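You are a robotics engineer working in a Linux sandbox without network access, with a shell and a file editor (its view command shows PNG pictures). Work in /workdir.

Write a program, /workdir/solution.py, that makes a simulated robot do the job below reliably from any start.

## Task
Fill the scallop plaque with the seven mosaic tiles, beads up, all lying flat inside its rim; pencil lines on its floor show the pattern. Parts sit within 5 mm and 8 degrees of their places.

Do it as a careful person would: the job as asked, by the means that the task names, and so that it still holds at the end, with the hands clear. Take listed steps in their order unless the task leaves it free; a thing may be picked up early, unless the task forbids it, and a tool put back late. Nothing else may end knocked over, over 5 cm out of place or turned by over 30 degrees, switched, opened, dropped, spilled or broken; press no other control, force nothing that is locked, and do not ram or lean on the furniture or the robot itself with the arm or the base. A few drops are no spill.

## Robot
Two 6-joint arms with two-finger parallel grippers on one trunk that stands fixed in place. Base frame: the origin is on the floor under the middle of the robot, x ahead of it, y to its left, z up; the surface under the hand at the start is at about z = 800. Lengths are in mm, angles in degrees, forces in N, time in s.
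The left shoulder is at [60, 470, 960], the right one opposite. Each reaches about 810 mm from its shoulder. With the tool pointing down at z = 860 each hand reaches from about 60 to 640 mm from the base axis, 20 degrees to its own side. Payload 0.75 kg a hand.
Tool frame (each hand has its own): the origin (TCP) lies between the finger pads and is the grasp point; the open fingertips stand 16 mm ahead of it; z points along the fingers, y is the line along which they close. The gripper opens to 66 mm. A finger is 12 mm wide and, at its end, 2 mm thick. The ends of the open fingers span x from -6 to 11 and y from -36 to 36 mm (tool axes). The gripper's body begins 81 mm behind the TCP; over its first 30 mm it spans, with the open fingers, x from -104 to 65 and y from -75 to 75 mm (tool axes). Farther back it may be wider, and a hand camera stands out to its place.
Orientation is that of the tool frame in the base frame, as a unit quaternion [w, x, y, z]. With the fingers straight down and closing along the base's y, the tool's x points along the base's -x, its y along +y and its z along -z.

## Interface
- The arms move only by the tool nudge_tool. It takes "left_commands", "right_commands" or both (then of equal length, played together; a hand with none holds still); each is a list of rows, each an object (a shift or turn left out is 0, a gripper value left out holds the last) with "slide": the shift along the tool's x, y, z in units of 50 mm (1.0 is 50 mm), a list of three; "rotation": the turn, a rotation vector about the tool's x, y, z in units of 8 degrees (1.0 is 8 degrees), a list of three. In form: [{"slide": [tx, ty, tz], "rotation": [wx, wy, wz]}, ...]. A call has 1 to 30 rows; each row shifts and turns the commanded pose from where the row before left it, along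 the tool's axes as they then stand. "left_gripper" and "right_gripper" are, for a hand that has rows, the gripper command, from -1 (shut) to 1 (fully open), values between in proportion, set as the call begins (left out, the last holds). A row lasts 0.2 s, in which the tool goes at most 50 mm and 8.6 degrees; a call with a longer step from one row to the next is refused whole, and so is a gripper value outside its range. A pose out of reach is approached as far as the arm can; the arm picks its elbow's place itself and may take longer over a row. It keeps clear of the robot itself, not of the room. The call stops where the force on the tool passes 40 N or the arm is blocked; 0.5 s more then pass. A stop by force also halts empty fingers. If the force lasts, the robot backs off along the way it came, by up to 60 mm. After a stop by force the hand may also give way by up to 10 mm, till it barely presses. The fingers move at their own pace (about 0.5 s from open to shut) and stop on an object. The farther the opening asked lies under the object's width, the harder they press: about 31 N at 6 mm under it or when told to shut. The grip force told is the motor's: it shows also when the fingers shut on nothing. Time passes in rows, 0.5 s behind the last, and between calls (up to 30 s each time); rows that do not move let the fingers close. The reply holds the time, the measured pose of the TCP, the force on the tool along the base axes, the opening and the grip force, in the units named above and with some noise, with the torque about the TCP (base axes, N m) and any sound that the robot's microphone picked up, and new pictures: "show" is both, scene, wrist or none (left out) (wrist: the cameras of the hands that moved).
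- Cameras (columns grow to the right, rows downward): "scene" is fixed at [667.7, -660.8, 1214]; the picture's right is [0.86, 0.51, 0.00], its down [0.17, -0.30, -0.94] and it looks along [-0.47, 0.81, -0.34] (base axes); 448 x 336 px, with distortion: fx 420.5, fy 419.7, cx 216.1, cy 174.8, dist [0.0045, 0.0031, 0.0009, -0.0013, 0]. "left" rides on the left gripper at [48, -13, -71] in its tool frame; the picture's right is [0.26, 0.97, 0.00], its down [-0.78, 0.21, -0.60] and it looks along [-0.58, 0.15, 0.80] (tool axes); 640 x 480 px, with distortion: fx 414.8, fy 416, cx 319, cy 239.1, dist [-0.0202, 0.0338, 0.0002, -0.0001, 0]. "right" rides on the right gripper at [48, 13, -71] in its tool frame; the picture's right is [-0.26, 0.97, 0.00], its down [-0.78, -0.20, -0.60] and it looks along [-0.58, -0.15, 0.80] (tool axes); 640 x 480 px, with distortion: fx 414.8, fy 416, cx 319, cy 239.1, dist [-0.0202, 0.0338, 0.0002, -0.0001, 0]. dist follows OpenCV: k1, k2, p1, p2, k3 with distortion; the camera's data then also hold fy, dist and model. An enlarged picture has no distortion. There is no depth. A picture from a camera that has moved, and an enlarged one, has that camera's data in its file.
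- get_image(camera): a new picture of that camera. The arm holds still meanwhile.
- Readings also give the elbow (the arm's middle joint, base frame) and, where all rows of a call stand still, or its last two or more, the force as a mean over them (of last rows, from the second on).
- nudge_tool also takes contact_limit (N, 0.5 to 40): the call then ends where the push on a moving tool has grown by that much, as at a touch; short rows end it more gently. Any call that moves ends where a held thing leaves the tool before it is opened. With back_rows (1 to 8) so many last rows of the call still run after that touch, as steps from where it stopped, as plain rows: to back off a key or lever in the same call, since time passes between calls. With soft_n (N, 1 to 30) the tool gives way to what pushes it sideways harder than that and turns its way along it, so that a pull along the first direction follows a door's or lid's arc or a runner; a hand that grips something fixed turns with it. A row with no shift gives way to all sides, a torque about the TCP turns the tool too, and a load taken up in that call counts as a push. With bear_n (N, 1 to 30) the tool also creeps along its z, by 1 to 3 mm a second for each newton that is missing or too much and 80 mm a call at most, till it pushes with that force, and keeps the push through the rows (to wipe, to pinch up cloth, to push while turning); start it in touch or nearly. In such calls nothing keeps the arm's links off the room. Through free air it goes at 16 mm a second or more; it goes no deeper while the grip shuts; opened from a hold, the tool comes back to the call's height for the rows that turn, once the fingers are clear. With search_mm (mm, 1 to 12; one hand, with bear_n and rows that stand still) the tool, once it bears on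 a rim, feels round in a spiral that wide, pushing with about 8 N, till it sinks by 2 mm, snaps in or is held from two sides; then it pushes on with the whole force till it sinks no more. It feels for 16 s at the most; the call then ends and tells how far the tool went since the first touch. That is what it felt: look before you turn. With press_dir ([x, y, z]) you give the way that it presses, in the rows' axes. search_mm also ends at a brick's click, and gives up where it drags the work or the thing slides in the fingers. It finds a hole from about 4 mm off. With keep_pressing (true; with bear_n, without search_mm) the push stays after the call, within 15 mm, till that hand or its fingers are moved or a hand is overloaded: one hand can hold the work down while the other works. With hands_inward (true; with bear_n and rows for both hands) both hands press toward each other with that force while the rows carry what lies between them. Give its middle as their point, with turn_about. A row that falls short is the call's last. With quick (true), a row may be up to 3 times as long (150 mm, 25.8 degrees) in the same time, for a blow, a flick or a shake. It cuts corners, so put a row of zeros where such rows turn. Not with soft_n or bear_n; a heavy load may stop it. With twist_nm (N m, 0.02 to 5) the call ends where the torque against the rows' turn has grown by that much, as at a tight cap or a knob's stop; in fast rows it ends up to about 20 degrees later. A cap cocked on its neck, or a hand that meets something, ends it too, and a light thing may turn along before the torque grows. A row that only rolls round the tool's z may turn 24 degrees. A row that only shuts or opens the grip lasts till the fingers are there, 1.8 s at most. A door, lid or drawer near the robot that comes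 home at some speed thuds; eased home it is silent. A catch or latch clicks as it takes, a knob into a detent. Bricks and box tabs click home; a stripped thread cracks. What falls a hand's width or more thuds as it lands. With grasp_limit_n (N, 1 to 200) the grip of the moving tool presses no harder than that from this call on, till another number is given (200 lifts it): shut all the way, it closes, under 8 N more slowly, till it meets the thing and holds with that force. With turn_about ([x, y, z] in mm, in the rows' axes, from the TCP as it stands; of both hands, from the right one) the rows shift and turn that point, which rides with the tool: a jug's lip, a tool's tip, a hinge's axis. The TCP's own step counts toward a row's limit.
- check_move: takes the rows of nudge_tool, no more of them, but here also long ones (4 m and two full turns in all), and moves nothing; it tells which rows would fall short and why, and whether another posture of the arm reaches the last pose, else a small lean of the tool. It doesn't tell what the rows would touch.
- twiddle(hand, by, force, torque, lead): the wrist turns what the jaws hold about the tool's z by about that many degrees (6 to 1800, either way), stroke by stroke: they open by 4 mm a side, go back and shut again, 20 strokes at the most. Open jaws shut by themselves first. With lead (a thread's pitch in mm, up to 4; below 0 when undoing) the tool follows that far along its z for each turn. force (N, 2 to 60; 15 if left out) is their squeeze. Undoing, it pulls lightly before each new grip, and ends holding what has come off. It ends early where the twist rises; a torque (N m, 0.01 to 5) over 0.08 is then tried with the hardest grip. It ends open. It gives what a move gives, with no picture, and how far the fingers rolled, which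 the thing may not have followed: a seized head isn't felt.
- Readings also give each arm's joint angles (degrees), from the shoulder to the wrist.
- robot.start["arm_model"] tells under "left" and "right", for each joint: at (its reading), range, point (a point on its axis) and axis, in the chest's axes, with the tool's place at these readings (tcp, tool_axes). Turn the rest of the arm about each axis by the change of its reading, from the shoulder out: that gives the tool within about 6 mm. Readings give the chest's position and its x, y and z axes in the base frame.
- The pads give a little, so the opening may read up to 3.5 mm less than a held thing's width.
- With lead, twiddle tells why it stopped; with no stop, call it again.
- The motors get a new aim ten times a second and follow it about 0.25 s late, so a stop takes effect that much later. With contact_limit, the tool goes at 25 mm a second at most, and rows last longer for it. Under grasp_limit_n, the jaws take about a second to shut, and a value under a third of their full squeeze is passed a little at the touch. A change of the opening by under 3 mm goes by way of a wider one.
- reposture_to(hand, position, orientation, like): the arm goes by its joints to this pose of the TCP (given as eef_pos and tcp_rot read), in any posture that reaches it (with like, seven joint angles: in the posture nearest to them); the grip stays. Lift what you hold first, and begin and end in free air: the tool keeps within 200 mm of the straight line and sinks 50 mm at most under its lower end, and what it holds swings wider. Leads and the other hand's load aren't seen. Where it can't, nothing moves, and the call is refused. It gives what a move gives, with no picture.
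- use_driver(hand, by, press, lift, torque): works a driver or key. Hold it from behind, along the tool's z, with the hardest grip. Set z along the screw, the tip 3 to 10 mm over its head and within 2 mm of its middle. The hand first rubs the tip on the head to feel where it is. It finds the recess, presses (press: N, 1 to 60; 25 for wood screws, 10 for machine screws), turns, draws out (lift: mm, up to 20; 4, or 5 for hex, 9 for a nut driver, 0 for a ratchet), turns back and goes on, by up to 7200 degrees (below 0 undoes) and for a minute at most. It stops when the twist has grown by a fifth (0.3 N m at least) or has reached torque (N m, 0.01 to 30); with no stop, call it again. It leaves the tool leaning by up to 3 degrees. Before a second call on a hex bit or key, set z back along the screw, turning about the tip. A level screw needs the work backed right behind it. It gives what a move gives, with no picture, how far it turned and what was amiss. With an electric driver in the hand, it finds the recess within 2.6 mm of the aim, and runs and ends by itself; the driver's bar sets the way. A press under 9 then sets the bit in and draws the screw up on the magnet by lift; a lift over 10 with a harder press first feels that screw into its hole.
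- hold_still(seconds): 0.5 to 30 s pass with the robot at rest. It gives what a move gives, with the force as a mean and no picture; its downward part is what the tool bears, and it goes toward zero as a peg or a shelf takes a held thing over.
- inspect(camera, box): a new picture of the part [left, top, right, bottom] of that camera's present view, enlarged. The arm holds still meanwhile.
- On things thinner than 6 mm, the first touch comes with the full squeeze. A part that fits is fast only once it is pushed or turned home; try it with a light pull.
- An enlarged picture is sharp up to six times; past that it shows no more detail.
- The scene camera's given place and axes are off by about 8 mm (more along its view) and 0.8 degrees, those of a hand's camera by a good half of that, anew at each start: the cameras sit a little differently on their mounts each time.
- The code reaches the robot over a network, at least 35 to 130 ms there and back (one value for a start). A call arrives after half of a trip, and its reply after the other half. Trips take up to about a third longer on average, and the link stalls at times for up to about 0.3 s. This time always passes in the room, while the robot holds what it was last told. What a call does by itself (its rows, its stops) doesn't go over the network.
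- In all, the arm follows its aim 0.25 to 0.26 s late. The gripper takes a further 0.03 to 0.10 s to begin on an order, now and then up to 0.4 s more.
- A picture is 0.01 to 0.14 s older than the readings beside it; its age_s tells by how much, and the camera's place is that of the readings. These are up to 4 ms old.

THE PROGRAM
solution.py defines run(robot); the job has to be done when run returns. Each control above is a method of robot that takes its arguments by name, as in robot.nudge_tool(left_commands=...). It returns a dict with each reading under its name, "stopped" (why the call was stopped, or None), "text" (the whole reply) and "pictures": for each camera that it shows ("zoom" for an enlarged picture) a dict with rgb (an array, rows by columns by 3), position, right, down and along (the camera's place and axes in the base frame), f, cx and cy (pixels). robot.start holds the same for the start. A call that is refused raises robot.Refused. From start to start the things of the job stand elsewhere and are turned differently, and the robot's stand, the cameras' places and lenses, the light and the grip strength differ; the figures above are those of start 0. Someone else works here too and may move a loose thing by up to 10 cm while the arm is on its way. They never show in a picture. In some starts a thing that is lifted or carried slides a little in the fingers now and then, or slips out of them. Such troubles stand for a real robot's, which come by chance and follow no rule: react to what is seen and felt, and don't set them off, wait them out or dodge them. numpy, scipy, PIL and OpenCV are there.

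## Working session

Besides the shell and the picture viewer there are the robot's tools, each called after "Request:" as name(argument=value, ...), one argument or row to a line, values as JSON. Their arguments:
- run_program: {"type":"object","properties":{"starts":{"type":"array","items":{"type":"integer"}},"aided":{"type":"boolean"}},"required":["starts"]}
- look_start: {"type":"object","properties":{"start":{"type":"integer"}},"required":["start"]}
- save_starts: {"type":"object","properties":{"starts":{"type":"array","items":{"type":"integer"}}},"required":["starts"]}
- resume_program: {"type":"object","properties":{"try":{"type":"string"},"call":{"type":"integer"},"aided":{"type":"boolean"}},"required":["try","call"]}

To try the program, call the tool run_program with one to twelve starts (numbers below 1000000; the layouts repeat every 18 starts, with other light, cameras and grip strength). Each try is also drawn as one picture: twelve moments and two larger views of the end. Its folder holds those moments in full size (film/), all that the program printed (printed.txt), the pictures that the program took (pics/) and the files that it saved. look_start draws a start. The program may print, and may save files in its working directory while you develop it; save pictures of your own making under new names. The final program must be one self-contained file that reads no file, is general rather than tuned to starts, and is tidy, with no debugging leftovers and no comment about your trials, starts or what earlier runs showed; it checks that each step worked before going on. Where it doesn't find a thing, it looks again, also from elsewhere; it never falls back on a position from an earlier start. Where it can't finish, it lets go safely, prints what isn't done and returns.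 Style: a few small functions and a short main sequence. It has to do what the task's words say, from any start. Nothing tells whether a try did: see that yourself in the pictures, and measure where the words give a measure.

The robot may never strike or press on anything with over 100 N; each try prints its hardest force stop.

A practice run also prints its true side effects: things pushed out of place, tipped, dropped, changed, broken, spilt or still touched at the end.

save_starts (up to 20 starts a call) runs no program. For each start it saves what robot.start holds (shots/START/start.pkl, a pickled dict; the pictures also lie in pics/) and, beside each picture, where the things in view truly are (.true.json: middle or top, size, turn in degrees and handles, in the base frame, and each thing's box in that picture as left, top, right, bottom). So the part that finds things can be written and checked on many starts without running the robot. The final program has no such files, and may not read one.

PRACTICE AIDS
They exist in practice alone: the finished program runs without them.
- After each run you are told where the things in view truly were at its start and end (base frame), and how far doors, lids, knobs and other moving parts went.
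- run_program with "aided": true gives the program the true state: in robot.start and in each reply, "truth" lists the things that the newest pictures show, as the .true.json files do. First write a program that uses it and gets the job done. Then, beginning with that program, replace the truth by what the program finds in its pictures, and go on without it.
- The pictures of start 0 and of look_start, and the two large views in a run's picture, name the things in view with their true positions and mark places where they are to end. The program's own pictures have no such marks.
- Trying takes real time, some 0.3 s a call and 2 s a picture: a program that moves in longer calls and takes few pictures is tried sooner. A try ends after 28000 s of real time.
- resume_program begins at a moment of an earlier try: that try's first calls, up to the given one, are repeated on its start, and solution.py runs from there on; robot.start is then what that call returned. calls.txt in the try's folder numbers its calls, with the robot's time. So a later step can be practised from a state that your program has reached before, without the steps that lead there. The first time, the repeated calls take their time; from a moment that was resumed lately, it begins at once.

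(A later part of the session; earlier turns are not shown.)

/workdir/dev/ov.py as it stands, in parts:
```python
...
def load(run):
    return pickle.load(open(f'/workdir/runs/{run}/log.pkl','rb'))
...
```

```bash
cd /workdir; awk -F'[][ ]' '$2>=403 && $2<=500' runs/013_start3/trace.txt | cut -c1-220; cat dev/tv.py
```

```text
[403 544]       step l [511.9 367.6 862. ] err [-1.   0.8 -0.4] [0.1 0.2 0.1] droop [0.0, -1.0, -0.7, 0.1, 0.1, 0.0] 34.4
[403 544] ROUTE orange [512.1 370.3 800.7   0.2  -0.7 -30. ] 20 cost 6.1 left 45 -17 None
[404 546]       step l [510.9 368.4 887. ] err [-0.3  0.  -1.8] [0.2 0.2 0. ] droop [0.0, -1.1, -0.7, -0.0, 0.1, 0.1] 34.4
[405 550]       step l [462.  357.2 910.2] err [ 0.7 -1.   0.9] [ 0.1  0.1 -0.3] droop [0.1, -1.2, -0.6, -0.0, 0.0, 0.0] 66.0
[406 550]  locate orange [514.2 368.9 804.2   0.9  -0.6 -30.4] [(np.float64(0.72), 160)]
[407 552]       step l [513.8 368.6 865.9] err [ 0.8 -0.1  1.9] [-0.2 -0.5  0.2] droop [0.1, -1.1, -0.6, -0.0, 0.2, 0.1] 66.0
[409 554]       step l [512.3 369.8 851.1] err [-0.9  0.8 -0.1] [0.  0.1 0.3] droop [0.1, -1.0, -0.7, -0.1, 0.2, 0.3] 34.1
[411 556]       step l [511.9 369.3 840.9] err [-0.5  0.4  1.1] [-0.2  0.   0.1] droop [0.0, -1.0, -0.7, 0.0, 0.1, 0.2] 34.1
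[413 558]       step l [511.7 369.2 834.1] err [ 0.2 -0.3  0.2] [-0. -0.  0.] droop [0.0, -1.0, -0.7, 0.0, 0.1, 0.2] 34.1
[415 560]       step l [511.5 368.9 830.2] err [-0.8  0.1 -0.1] [ 0.2  0.2 -0.1] droop [0.1, -0.9, -0.7, -0.0, 0.0, 0.2] 34.1
[418 563]       step l [510.6 369.3 891.7] err [-1.1  1.2 -2.1] [0.3 0.3 0.3] droop [0.1, -1.0, -0.8, -0.2, 0.0, 0.5] 16.4
[419 563]  hold orange bead [ 2.6 10.2] axis -16.7 yaw -46.1 0.67
[419 563] ENTRY orange [-6.8  1.6 -0.3] clear 1.64
[420 567]       step l [502.5  36.3 895.6] err [ 1.  -0.8 -1.2] [-0.1  0.1 -0.4] droop [0.0, -1.2, -0.4, -0.1, -0.1, 0.1] 16.4
[421 567]   track orange [ 0.6  7.9 49.   0.5 -0.7 -3.8] clear -7.0 0.20 273 bead [ 2.8 10.8] axis -17.0 yaw -50.3 0.71
[422 570]       step l [496.7  36.3 884.8] err [-0.8  0.9 -7. ] [ 0.3  0.6 -0.1] droop [0.0, -1.7, -0.5, 0.1, 0.0, -0.0] 16.4
[423 570]   track orange [-1.1 -0.3 32.3 -0.5  0.4 -0.2] clear 1.4 0.82 283 bead [ 2.7 10.8] axis -17.0 yaw -50.5 0.70
[424 572]       step l [496.5  36.4 875.3] err [ 0.1 -0.3 -0.1] [ 0.2 -0.1 -0.1] droop [0.0, -1.7, -0.3, 0.0, -0.1, -0.0] 16.4
[425 572]   track orange [-0.3  0.8 29.7  0.1  0.1 -0.1] clear 1.0 0.82 266 bead [ 2.7 10.9] axis -17.0 yaw -50.5 0.68
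[426 574]       step l [496.4  36.3 868.4] err [-1.2  0.6 -1.3] [-0.1  0.1  0.3] droop [0.1, -0.9, -1.0, 0.0, 0.3, 0.2] 16.4
[427 574]   track orange [-0.4 -0.5 21.7 -0.1 -0.1  0.1] clear 1.1 0.82 270 bead [ 2.7 10.8] axis -17.0 yaw -50.6 0.62
[428 576]       step l [496.4  36.6 862.1] err [-0.4  0.1 -2.3] [ 0.1 -0.   0.1] droop [0.1, -1.0, -1.4, -0.0, 0.3, 0.3] 16.4
[429 576]   track orange [-0.3  0.3 14.6 -0.1  0.1 -0.1] clear 1.4 0.83 285 bead [ 2.8 10.7] axis -17.1 yaw -50.8 0.57
[430 579]       step l [496.4  36.6 857.7] err [ 0.7 -1.2  2.2] [ 0.  -0.1 -0.1] droop [0.1, -1.9, 0.1, -0.1, 0.1, 0.3] 16.4
[431 579]   track orange [ 0.7  1.3 14.5  0.1 -0.1 -0.1] clear 0.2 0.82 280 bead [ 2.8 10.7] axis -17.1 yaw -50.8 0.58
[432 581]       step l [496.5  36.7 854.2] err [-2.4  2.2 -2.9] [ 0.6  0.4 -0.1] droop [0.2, -1.9, -0.3, -0.1, -0.0, 0.3] 16.4
[433 581]   track orange [-2.6 -1.3  5.8 -0.   0.2 -0.3] clear 0.4 0.83 280 bead [ 2.6 11. ] axis -16.5 yaw -50.8 0.59
[434 583]       step l [496.   36.4 850.1] err [-0.1  0.5  4.6] [-0.  -0.   0.2] droop [0.2, -1.9, -0.3, -0.1, -0.0, 0.3] 16.4
[435 583]   track orange [-0.6  0.3  9.4 -0.  -0.   0.4] clear 1.6 0.81 265 bead [ 2.8 10.8] axis -16.7 yaw -50.7 0.66
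[436 585]       step l [496.3  36.6 847.1] err [-1.6 -0.2  1.8] [-0.3 -0.  -0.1] droop [0.2, -1.9, -0.3, -0.1, -0.0, 0.3] 16.4
[437 585]   track orange [ 1.   1.3  2.4  1.  -1.1 -1.2] clear -0.2 0.81 302 bead [ 1.5 12.4] axis -15.5 yaw -51.7 0.56
[437 585] INSERT orange True
[437 585] SNUG orange [ 1.9 -0.7 -0.2]
[438 587]       step l [492.1  28.5 847.5] err [0.  1.5 5. ] [-0.3 -0.4  0.1] droop [0.2, -1.9, -0.3, -0.1, -0.0, 0.3] 16.4
[439 587]   track orange [-1.7  4.4  2.8 -5.7  4.2  3.6] clear -2.7 0.74 304 bead [-2.5 17.1] axis -23.1 yaw -49.7 0.63
[440 589]       step l [485.6  31.8 848.3] err [2.6 1.3 0.9] [-0.2 -0.2  0.5] droop [0.2, -1.9, -0.3, -0.1, -0.0, 0.3] 16.4
[441 589]   track orange [-1.6  6.8 -1.1  0.4 -1.1  0.8] clear -5.0 0.68 299 bead [-3.1 18.2] axis -22.5 yaw -50.3 0.50
[442 592]       step l [488.6  33.3 849. ] err [-0.3  0.3  0.2] [ 0.   0.  -0.1] droop [0.2, -1.9, -0.3, -0.1, -0.0, 0.3] 16.4
[444 595]       step l [488.2  33.6 884.4] err [-0.8  0.5 -2.7] [0.1 0.3 0. ] droop [0.2, -1.9, -0.3, -0.0, -0.0, 0.3] 34.4
[445 597]       step l [ 429.8  121.6 1023. ] err [ 0.8 -0.2  0.1] [-0.2  0.1  0.2] droop [0.1, -2.0, -0.2, 0.0, -0.0, 0.3] 66.0
[447 597]  locate plaque [478.7  79.7 801.4   1.8  -1.  -92.6] [(np.float64(0.83), 1338)]
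[447 597] LAID yellow [-0.1 -0.3  0.4] -0.1; teal [ 0.8 -0.8  0.4] -0.1; blue [-0.5 -1.1  0.4] 0.1; purple [ 1.1 -1.4  1. ] 0.1; orange [-3.1 -1.5 -0.2] 0.3;
[447 597] ROUTE green [423.6 246.7 804.   -2.2   1.  174.8] 27 cost 7.7 left 195 17 None
[448 603]       step l [431.8 250.1 926.3] err [0.2 0.7 0.6] [-0.1 -0.3 -0.1] droop [0.1, -1.9, -0.3, 0.0, 0.1, 0.2] 66.0
[449 603]  locate green [420.7 251.8 796.4  -2.2  -0.1 174.8] [(np.float64(0.87), 143)]
[450 606]       step l [425.7 252.7 856.6] err [ 0.5 -0.1  2.7] [-0.2 -0.8 -0.1] droop [0.1, -1.4, -0.6, -0.0, 0.5, 0.2] 66.0
[452 608]       step l [424.  252.4 844.3] err [-0.6  0.8 -0.8] [ 0.   0.1 -0.1] droop [0.1, -1.4, -0.7, -0.0, 0.6, 0.1] 34.1
[454 610]       step l [423.4 252.4 834.4] err [0.2 0.8 1.5] [ 0.2  0.  -0.2] droop [0.1, -1.3, -0.6, -0.1, 0.4, 0.1] 34.1
[456 611]       step l [423.2 252.3 827.4] err [-0.5 -0.5  1.7] [-0.2  0.1  0.2] droop [0.1, -1.2, -0.7, -0.0, 0.3, 0.1] 34.1
[458 613]       step l [422.8 252.4 823.5] err [ 2.3 -0.1  2.2] [-0.1 -0.6 -0. ] droop [0.1, -1.2, -0.4, -0.1, 0.4, 0.1] 34.1
[460 615]       step l [422.9 252.6 823.6] err [ 0.9 -1.   1.9] [-0.3 -0.2 -0.1] droop [0.2, -1.1, -0.3, -0.1, 0.4, -0.0] 34.1
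[463 619]       step l [422.7 252.  887.3] err [-2.4  1.5 -3.4] [0.5 1.  0.1] droop [0.1, -1.4, -0.3, -0.1, 0.1, 0.1] 16.4
[464 619]  hold green bead [ 2.7 12.3] axis 16.9 yaw 164.3 0.83
[464 619] ENTRY green [-0.4  0.7 -0. ] clear -0.61
[465 623]       step l [517.8  73.8 898.1] err [ 0.4  0.4 -1.1] [-0.1  0.  -0. ] droop [0.1, -1.4, -0.4, 0.0, 0.2, -0.0] 16.4
[466 623]   track green [-0.4  7.4 51.5 -1.4  0.7  0.1] clear -7.3 0.15 662 bead [ 2.5 12.4] axis 16.8 yaw 164.5 0.81
[467 627]       step l [511.   73.9 884.8] err [-2.1  2.8 -9.4] [0.6 0.8 0. ] droop [0.1, -1.6, -1.0, 0.0, 0.2, -0.0] 16.4
[468 627]   track green [-2.3 -2.  29.4 -0.9  0.6  0.3] clear -3.0 0.80 703 bead [ 2.4 12.5] axis 16.6 yaw 164.6 0.81
[469 629]       step l [510.4  74.1 875.9] err [ 0.1  1.4 -3.6] [0.1 0.1 0.4] droop [0.0, -1.7, -1.3, 0.0, 0.5, 0.0] 16.4
[470 629]   track green [-1.   0.1 26.4  0.  -0.1  0.4] clear -1.4 0.82 681 bead [ 2.4 12.6] axis 16.5 yaw 164.5 0.82
[471 631]       step l [510.5  73.9 868.7] err [ 2.7 -1.4  7.7] [-0.5 -0.8 -0.1] droop [0.1, -1.5, -0.8, -0.1, 0.3, 0.0] 16.4
[472 631]   track green [ 2.   3.4 30.7  0.9 -0.4 -0.1] clear -3.7 0.80 688 bead [ 2.4 12.7] axis 16.5 yaw 164.4 0.80
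[473 633]       step l [511.   73.6 862.5] err [ 0.1 -0.1  2.5] [-0.3 -0.2  0.1] droop [0.0, -1.3, -0.9, -0.0, 0.3, -0.0] 16.4
[474 633]   track green [ 1.1  0.7 19.3  0.3 -0.3  0.1] clear -1.4 0.80 675 bead [ 2.4 12.6] axis 16.4 yaw 164.4 0.81
[475 635]       step l [510.9  73.7 858. ] err [ 0.9 -0.3  1.2] [-0.2 -0.3  0.1] droop [0.0, -1.3, -1.0, -0.0, 0.4, 0.0] 16.4
[476 635]   track green [ 0.9  1.4 13.2  0.6 -0.1  0.1] clear -1.4 0.80 659 bead [ 2.3 12.7] axis 16.5 yaw 164.4 0.81
[477 637]       step l [510.8  73.7 854.4] err [-2.2  0.6 -1.1] [ 0.3  0.5 -0.1] droop [0.0, -1.3, -1.1, -0.0, 0.1, 0.0] 16.4
[478 637]   track green [ 0.  -2.3  7.7 -0.5  0.4  0.1] clear -1.6 0.78 649 bead [ 2.3 12.7] axis 16.5 yaw 164.5 0.82
[478 637] INSERT green False
[479 639]       step l [510.1  74.1 867.4] err [ 0.8 -0.2 -6.4] [ 0.2  0.3 -0.1] droop [0.0, -2.0, -0.9, 0.0, 0.1, -0.1] 16.4
[480 639]   track green [ 0.4 -0.1 15.5 -0.3  0.   0. ] clear -1.0 0.80 662 bead [ 2.3 12.7] axis 16.5 yaw 164.5 0.81
[481 641]       step l [510.4  73.9 862.6] err [ 1.2  0.5 -1.2] [ 0.1 -0.2  0.1] droop [-0.0, -2.0, -0.9, -0.0, 0.2, -0.1] 16.4
[482 641]   track green [-0.4  1.3 15.7  0.3  0.1  0.1] clear -1.2 0.79 661 bead [ 2.3 12.7] axis 16.5 yaw 164.4 0.81
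[483 643]       step l [510.6  73.8 857.9] err [ 1.3 -0.4  3.2] [-0.3 -0.3  0.1] droop [-0.0, -1.9, -0.6, -0.0, 0.3, -0.0] 16.4
[484 643]   track green [ 0.9  1.6 15.4  0.5 -0.3  0.2] clear -1.7 0.79 669 bead [ 2.3 12.7] axis 16.5 yaw 164.4 0.81
[485 645]       step l [510.8  73.9 854.3] err [ 0.4 -0.6  4.2] [-0.3 -0.4  0. ] droop [-0.0, -1.6, -0.9, 0.0, 0.5, -0.0] 16.4
[486 645]   track green [ 0.9  0.9 12.8  0.7 -0.1  0.1] clear -1.1 0.79 654 bead [ 2.3 12.7] axis 16.5 yaw 164.4 0.81
[486 645] INSERT green False
[487 647]       step l [510.3  73.7 867.5] err [-1.1 -0.  -1.9] [0.4 0.5 0. ] droop [-0.0, -1.8, -0.7, -0.0, 0.1, 0.1] 16.4
[488 647]   track green [ 0.4 -1.5 19.6 -0.6  0.3  0.2] clear -1.7 0.81 693 bead [ 2.4 12.6] axis 16.5 yaw 164.5 0.82
[489 649]       step l [510.6  73.7 862.6] err [-1.1 -0.3 -2.1] [-0.2  0.2  0. ] droop [-0.0, -1.8, -0.8, 0.1, 0.2, 0.0] 16.4
[490 649]   track green [ 0.9 -0.9 14.8 -0.  -0.1  0.2] clear -1.9 0.80 660 bead [ 2.3 12.6] axis 16.4 yaw 164.5 0.82
[491 651]       step l [510.7  73.9 858.2] err [ 1.  -0.6  3.9] [-0.2 -0.6  0.1] droop [0.0, 0.2, -0.9, -0.0, 0.5, 0.1] 16.4
[492 651]   track green [ 1.1  1.7 16.2  0.7 -0.2  0.1] clear -1.8 0.81 674 bead [ 2.3 12.7] axis 16.4 yaw 164.5 0.82
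[493 653]       step l [510.9  73.7 854.5] err [ -1.8   1.9 -10.3] [0.7 0.7 0.1] droop [0.0, -0.4, -1.4, -0.1, 0.8, 0.2] 16.4
[494 653]   track green [-1.4 -2.2 -0.3 -0.5  0.6  0.4] clear -2.0 0.77 525 bead [ 2.9 11.7] axis 16.4 yaw 164.8 0.81
[494 653] INSERT green False
[495 655]       step l [509.8  74.1 866.5] err [ -1.6   0.8 -13. ] [ 1.   1.2 -0.2] droop [0.0, -1.9, -0.9, -0.1, 0.3, 0.1] 16.4
[496 655]   track green [-1.  -3.   7.6 -1.3  0.9 -0.3] clear -1.9 0.73 581 bead [ 2.5 12.4] axis 16.4 yaw 164.7 0.78
[497 657]       step l [510.   74.1 862.7] err [ 0.3 -0.6 -2.2] [ 0.2  0.1 -0.3] droop [0.0, -2.1, -0.5, -0.1, 0.2, 0.1] 16.4
[498 657]   track green [ 0.3 -0.3 14.3 -0.2 -0.1 -0.2] clear -1.0 0.74 657 bead [ 2.3 12.7] axis 16.4 yaw 164.6 0.81
[499 659]       step l [510.5  73.7 858.3] err [-0.3  1.2 -1.1] [ 0.1 -0.   0.2] droop [-0.0, -1.4, -0.8, -0.2, 0.3, 0.1] 16.4
[500 659]   track green [-0.9 -0.2 10.8  0.1  0.4  0.2] clear -1.5 0.73 617 bead [ 2.3 12.7] axis 16.4 yaw 164.6 0.81
import pickle, json, sys, time
exec(open('/workdir/dev/src/a_geo.py').read()); exec(open('/workdir/dev/src/b_vis.py').read())
np.set_printoptions(precision=2, suppress=True, linewidth=200)
def tool_of(r,h):
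    w,*v=r[h+'_tcp_rot']; return pose(r[h+'_eef_pos'],Rotation.from_quat([*v,w]).as_rotvec(degrees=True))
def rgb_of(v): return np.ascontiguousarray((cv2.cvtColor(v.lab,cv2.COLOR_Lab2RGB)*255).clip(0,255).astype(np.uint8)[...,::-1])
def draw(im,v,place,members,k=1,col=(0,0,255),around=None):
    bl=[(n,place@s,-.3) for n,s in members.items() if n!='fingers']+[(n,s,m) for n,(s,m) in (around or {}).items()]
    for n,s in members.items():
        for e in EDGES[n].values():
            X=apply(place@s,e[:,:3]); X=X[in_sight(X,v.camera[:3,3],bl)]
            for u in v.project(X):
                if abs(u).max()<2000: cv2.circle(im,tuple(((u+.5)*k*16-8).round().astype(int)),8*k//2,col,-1,cv2.LINE_AA,4)
def truth_pose(t):
    n=t['name'].split()[0]; T=flat(*t['centre'][:2],800,t.get('yaw',0))
    if n=='scallop': return 'plaque',T
    if n not in TILES: return None,None
    P=OUTLINE[n]; return n,T@flat(*(-(P.max(0)+P.min(0))/2),0)
```

```bash
cd /workdir; awk -F'[][ ]' '$2>=158 && $2<=216' runs/013_start3/trace.txt | cut -c1-200; awk -F'[][ ]' '$2>=12 && $2<=46' runs/013_start0/trace.txt | cut -c1-200; python3 - <<'E'
import json
d=json.load(open('/workdir/shots/3/pics/000_scene.true.json'))
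print(d.keys())
for t in d['things']: print(t)
E
```

```text
[158 228]       step r [ 388.1 -106.9  819.2] err [1.9 1.3 6.5] [ 0.7 -0.6  0.1] droop [-0.0, -1.2, -0.3, 0.1, -0.1, 0.0] 16.7
[158 228] TOUCH True
[159 229]       step r [ 390.  -105.6  825.7] err [-0.1  0.3  0. ] [0.1 0.1 0. ] droop [-0.0, -1.2, -0.3, 0.1, -0.1, 0.0] 16.7
[161 232]       step r [ 390.4 -105.7  860.8] err [-0.2 -0.3 -4.1] [-0.4  0.2 -0. ] droop [-0.0, -1.6, -0.3, 0.2, -0.1, -0.0] 33.8
[161 232] ROUTE teal [ 392.1 -108.1  800.3    0.9   -0.1  -59.9] 13 cost 10.2 left 165 24 None
[162 234]       step r [ 390.2 -106.   887. ] err [ 0.3  0.3 -1.6] [0.1 0.1 0. ] droop [-0.0, -1.6, -0.3, 0.1, -0.0, 0.0] 33.8
[163 239]       step r [ 330. -470. 1040.] err [-2.6 -0.1  5. ] [-0.2 -1.1 -0.1] droop [-0.1, -0.5, -0.4, 0.2, -0.0, -0.1] 65.7
[164 244]       step l [384.6 -86.1 920.4] err [ 1.7 -2.2 -4.6] [-0.  -0.2 -0.1] droop [0.1, -1.6, 0.4, -0.0, -0.2, 0.1] 65.4
[165 244]  locate teal [ 390.  -111.8  800.8    0.2   -2.4  -62.1] [(np.float64(0.86), 156)]
[166 246]       step l [ 387.5 -104.8  860.3] err [ 1.7  1.8 -3.3] [ 0.7  0.3 -0. ] droop [0.0, -2.1, 1.1, -0.1, -1.0, 0.1] 65.4
[168 248]       step l [ 384.9 -103.1  847.2] err [ -0.9   2.9 -10.8] [0.7 0.6 0. ] droop [-0.0, -2.5, 0.5, 0.0, -0.7, 0.0] 33.5
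[170 250]       step l [ 383.8 -102.9  837.5] err [-0.8  1.9 -3.6] [0.4 0.2 0.1] droop [0.0, -2.5, 0.2, -0.0, -0.7, 0.1] 33.5
[172 252]       step l [ 383.7 -102.8  830.6] err [ 1.7 -1.7  2.8] [-0.9 -0.7  0.2] droop [0.0, -0.5, -1.1, -0.1, 0.6, 0.1] 33.5
[174 254]       step l [ 383.6 -103.   826.6] err [ 1.  -0.2 -2.4] [ 0.2  0.  -0.2] droop [-0.0, -0.8, -0.6, -0.1, 0.5, -0.0] 33.5
[176 256]       step l [ 383.4 -102.9  826.4] err [-0.1  0.4 -1.9] [ 0.2  0.1 -0. ] droop [-0.0, -0.9, -0.6, -0.0, 0.5, -0.1] 33.5
[178 257]       step l [ 382.  -101.9  826.4] err [ 0.5  0.7 -1.8] [ 0.2  0.  -0.1] droop [-0.1, -1.0, -0.6, -0.1, 0.5, -0.1] 33.5
[179 257] SETBACK the fingers do not get round the bead of the teal tile
[179 257] ROUTE teal [ 383.5 -108.3  801.1   -0.    -2.4  -62.2] 13 cost 9.4 left 165 24 None
[180 260]       step l [ 382.5 -102.2  887. ] err [ -0.7   1.8 -10.9] [ 1.1  0.8 -0.1] droop [-0.1, -2.0, -0.1, -0.0, -0.1, -0.2] 33.5
[181 261]       step l [ 382.5 -102.2  887. ] err [-2.4  1.  -4.4] [0.5 0.3 0. ] droop [-0.1, -2.0, -0.5, -0.0, -0.1, -0.1] 33.5
[182 263]       step l [374.  -82.  920.2] err [-0.5 -0.9 -1.8] [-0.1 -0.2 -0.2] droop [-0.0, -2.1, -0.6, -0.1, 0.1, -0.1] 65.4
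[183 263]  locate teal [ 386.8 -109.1  801.4    0.3   -2.5  -61.9] [(np.float64(0.88), 156)]
[184 265]       step l [ 384.3 -102.1  860.8] err [ 2.  -1.4 10. ] [-0.8 -0.5  0.1] droop [-0.1, -1.6, -0.3, -0.1, 0.1, -0.1] 65.4
[186 267]       step l [ 382.3 -100.8  847. ] err [ 0.7  1.1 -0. ] [0.1 0.1 0.1] droop [-0.1, -1.6, -0.3, -0.1, -0.0, -0.1] 33.5
[188 269]       step l [ 381.2 -100.6  837.4] err [-0.6  0.7  1.9] [-0.1 -0.1  0.2] droop [-0.1, 0.4, -0.8, -0.1, 0.1, -0.0] 33.5
[190 271]       step l [ 380.9 -100.4  830.6] err [-0.9  1.2 -6.5] [0.3 0.4 0.1] droop [-0.1, 0.2, -0.9, -0.1, 0.2, -0.0] 33.5
[192 273]       step l [ 380.9 -101.8  826.5] err [ 0.6 -0.2 -2.3] [ 0.2 -0.1  0. ] droop [-0.1, -0.0, -0.7, -0.1, 0.2, 0.0] 33.5
[194 275]       step l [ 382.7 -104.4  826.7] err [ 0.6 -0.3 -2.3] [ 0.1  0.3 -0.1] droop [-0.1, -0.5, -0.1, 0.0, -0.1, -0.1] 33.5
[196 276]       step l [ 384.2 -107.   826.4] err [ 0.2  0.1 -2.3] [ 0.4 -0.2 -0.1] droop [-0.1, -0.7, 0.1, -0.2, -0.2, 0.0] 33.5
[197 276] SETBACK the fingers do not get round the bead of the teal tile
[197 276] ROUTE teal [ 388.  -116.3  801.    -0.    -2.3  -62.4] 13 cost 11.5 left 165 24 None
[198 279]       step l [ 384.3 -107.5  887. ] err [ -2.9   4.  -19.8] [ 1.8  1.2 -0. ] droop [-0.1, -1.8, -0.3, -0.2, -0.3, 0.0] 33.5
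[199 280]       step l [ 384.3 -107.5  887. ] err [ 0.4 -1.2 -2.7] [-0.1  0.  -0.1] droop [-0.1, -2.1, -0.1, -0.1, -0.2, -0.1] 33.5
[200 282]       step l [378.8 -90.1 920.1] err [-1.3  0.4 -1.9] [ 0.1  0.  -0.1] droop [-0.0, -2.0, -0.5, -0.1, -0.1, -0.1] 65.4
[201 282]  locate teal [ 392.3 -118.   801.4    0.3   -2.4  -62.2] [(np.float64(0.87), 156)]
[202 284]       step l [ 389.9 -110.9  860.9] err [-0.2 -1.7  8.8] [-0.9 -0.6 -0.1] droop [0.0, -1.2, -1.0, -0.1, 0.4, -0.2] 65.4
[204 286]       step l [ 387.7 -110.   847. ] err [-0.3 -0.3  1. ] [-0.2 -0.  -0.1] droop [0.0, -1.1, -1.1, -0.1, 0.4, -0.2] 33.5
[206 288]       step l [ 386.6 -109.5  837.3] err [0.8 0.1 1.9] [0.1 0.2 0.2] droop [-0.0, -1.3, -0.6, -0.0, -0.1, -0.2] 33.5
[208 290]       step l [ 386.6 -109.3  830.2] err [-0.3  1.  -1.4] [0.1 0.3 0.4] droop [-0.1, -1.0, -0.8, 0.0, -0.0, -0.1] 33.5
[210 292]       step l [ 385.9 -109.   826.6] err [-0.2 -0.1 -0.9] [ 0.  0. -0.] droop [-0.1, -1.0, -0.8, 0.0, 0.0, -0.1] 33.5
[213 295]       step l [ 385.8 -109.2  887.7] err [ -1.3   0.8 -11.9] [ 1.1  0.5 -0.1] droop [-0.0, -2.1, -0.5, -0.0, -0.2, -0.1] 16.4
[214 297]       step l [ 385.8 -109.2  887.7] err [-1.2 -0.4 -5.4] [ 0.5  0.2 -0. ] droop [0.1, -2.6, -0.2, -0.1, -0.3, 0.1] 16.4
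[215 297]  hold teal bead [ 2.1 10.1] axis 23.9 yaw -163.7 0.80
[215 297] ENTRY teal [ 4.8  8.  -3.5] clear 1.18
[216 300]       step l [486.8 124.8 896.1] err [0.4 1.1 6.3] [-0.1 -0.6  0.3] droop [0.1, -1.8, -0.4, -0.2, -0.2, 0.2] 16.4
[12 28] ROUTE yellow [398.4  12.7 793.5   2.1   1.1  38.5] 23 cost 3.1 left 270 -9 None
[13 34]       step r [ 330. -470. 1040.] err [0.6 0.5 1.3] [-0.1 -0.8 -0. ] droop [-0.0, -0.8, -0.1, 0.0, -0.0, -0.0] 66.1
[14 38]       step l [379.   38.2 911.1] err [-1.9  2.2 -3.1] [0.3 0.2 0.1] droop [-0.0, -0.7, -1.2, 0.0, 0.3, -0.0] 66.1
[15 38]  locate yellow [407.3   9.5 797.5   1.3   1.6  42.2] [(np.float64(0.78), 142)]
[16 40]       step l [409.1   8.2 858.7] err [ 1.2 -3.4 -1.2] [-0.3 -0.1 -0. ] droop [-0.0, -1.2, -0.3, 0.1, 0.3, -0.0] 66.1
[18 42]       step l [408.1   7.8 847.3] err [-0.6  1.3 -3.8] [0.4 0.1 0. ] droop [-0.0, -1.3, -0.5, -0.0, 0.4, 0.0] 33.9
[20 44]       step l [408.5   7.9 837.4] err [-0.6  0.6 -0. ] [0.2 0.1 0.1] droop [-0.0, -1.3, -0.5, -0.0, 0.3, 0.2] 33.9
[22 46]       step l [408.7   7.9 830.8] err [ 0.2  0.7 -1. ] [0.4 0.3 0.1] droop [-0.1, -1.5, -0.2, -0.0, -0.1, 0.2] 33.9
[24 48]       step l [408.7   8.  826.9] err [-0.5 -0.  -1.8] [ 0.1  0.1 -0.1] droop [-0.0, -2.9, -0.2, -0.0, -0.1, 0.1] 33.9
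[26 50]       step l [409.2   8.  826.8] err [ 0.7 -2.4  8.3] [-0.8 -0.6 -0.2] droop [-0.0, -2.3, -0.2, 0.0, 0.2, 0.1] 33.9
[28 52]       step l [408.6   7.6 826.7] err [ 0.1 -0.6  9.2] [-0.3 -0.2 -0.1] droop [-0.0, -1.6, -0.1, 0.0, -0.2, 0.1] 33.9
[29 52] SETBACK the fingers do not get round the bead of the yellow tile
[29 52] ROUTE yellow [406.8   9.  799.4   0.9   1.8  41.9] 23 cost 4.0 left 300 -9 None
[30 54]       step l [408.5   7.  887. ] err [-1.1  1.  -5.5] [ 0.4  0.3 -0.1] droop [-0.0, -1.7, -0.3, 0.0, -0.2, 0.0] 33.9
[31 56]       step l [375.8  20.  916.8] err [-0.   0.5 -2.6] [ 0.1  0.1 -0.3] droop [-0.0, -1.7, -0.4, 0.0, -0.0, -0.1] 66.1
[32 56]  locate yellow [405.5  10.1 797.2   0.8   2.1  41.8] [(np.float64(0.8), 144)]
[33 59]       step l [407.9   9.6 858.5] err [ 1.  -2.   5.6] [-0.3 -0.3 -0.1] droop [-0.0, -1.7, 0.2, -0.0, -0.3, -0.1] 66.1
[35 61]       step l [408.8   8.5 846.4] err [-1.4  1.3  1.4] [-0.3 -0.1 -0.1] droop [-0.0, -1.0, -1.0, 0.0, 0.4, -0.1] 33.9
[37 63]       step l [409.    8.9 837.1] err [ 1.3 -1.5  1. ] [-0.3 -0.3  0.2] droop [-0.0, -1.0, -0.9, -0.1, 0.4, -0.0] 33.9
[39 64]       step l [409.2   8.8 830.2] err [-0.6 -0.8 -0.5] [-0.1  0.4 -0.2] droop [-0.0, -1.1, -0.8, 0.2, 0.4, -0.2] 33.9
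[41 66]       step l [409.4   9.  826.6] err [-0.8  0.7 -1.2] [0.4 0.4 0.3] droop [-0.0, -1.3, -0.1, 0.2, -0.7, -0.1] 33.9
[44 70]       step l [410.    9.4 887.2] err [  0.4  -0.3 -10.8] [0.6 0.3 0.4] droop [-0.0, -2.3, 0.0, 0.1, -0.6, 0.1] 16.4
[45 72]       step l [410.    9.4 887.2] err [-1.6  0.9 -2.5] [ 0.2  0.2 -0.1] droop [-0.0, -2.2, -0.5, 0.1, -0.2, 0.1] 16.4
[46 72]  hold yellow bead [2.3 9. ] axis -8.7 yaw 60.3 0.65
[46 72] ENTRY yellow [ 0.   3.1 -0. ] clear 2.71
dict_keys(['time_s', 'things'])
{'name': 'scallop plaque', 'centre': [473.0, 83.0, 811.0], 'size': [192.0, 157.0, 23.0], 'yaw': -91.0, 'tilt': 0, 'foot_top_z': [800.0, 823.0], 'box': [239, 219, 326, 261]}
{'name': 'yellow mosaic tile', 'centre': [420.0, -61.0, 812.0], 'size': [77.0, 40.0, 24.0], 'yaw': 11.0, 'tilt': 0, 'foot_top_z': [800.0, 824.0], 'box': [186, 236, 218, 256]}
{'name': 'teal mosaic tile', 'centre': [426.0, -262.0, 812.0], 'size': [56.0, 70.0, 24.0], 'yaw': 147.0, 'tilt': 0, 'foot_top_z': [800.0, 824.0], 'box': [71, 258, 119, 282]}
{'name': 'pink mosaic tile', 'centre': [558.0, 252.0, 812.0], 'size': [51.0, 54.0, 24.0], 'yaw': -74.0, 'tilt': 0, 'foot_top_z': [800.0, 824.0], 'box': [361, 229, 390, 247]}
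{'name': 'blue mosaic tile', 'centre': [595.0, 41.0, 812.0], 'size': [58.0, 51.0, 24.0], 'yaw': -92.0, 'tilt': 0, 'foot_top_z': [800.0, 824.0], 'box': [304, 258, 331, 282]}
{'name': 'purple mosaic tile', 'centre': [534.0, -234.0, 812.0], 'size': [59.0, 51.0, 24.0], 'yaw': 137.0, 'tilt': 0, 'foot_top_z': [800.0, 824.0], 'box': [127, 279, 159, 310]}
{'name': 'green mosaic tile', 'centre': [415.0, 255.0, 812.0], 'size': [53.0, 52.0, 24.0], 'yaw': 176.0, 'tilt': 0, 'foot_top_z': [800.0, 824.0], 'box': [310, 212, 336, 227]}
{'name': 'orange mosaic tile', 'centre': [548.0, 339.0, 812.0], 'size': [58.0, 48.0, 24.0], 'yaw': 114.0, 'tilt': 0, 'foot_top_z': [800.0, 824.0], 'box': [384, 222, 412, 239]}
{'name': 'cream chipboard tag', 'centre': [755.0, 200.0, 801.0], 'size': [70.0, 110.0, 1.0], 'yaw': -94.0, 'tilt': 0, 'foot_top_z': [800.0, 801.0], 'box': [412, 270, 452, 297]}
{'name': 'dark tag with a powdered star', 'centre': [755.0, 295.0, 801.0], 'size': [70.0, 110.0, 1.0], 'yaw': -81.0, 'tilt': 0, 'foot_top_z': [800.0, 801.0]}
```

```bash
cd /workdir/dev; cp -r src old/src_0820; python3 ov.py 013_start3 2 435 437 439 441 top; echo done
```

```text
done
```

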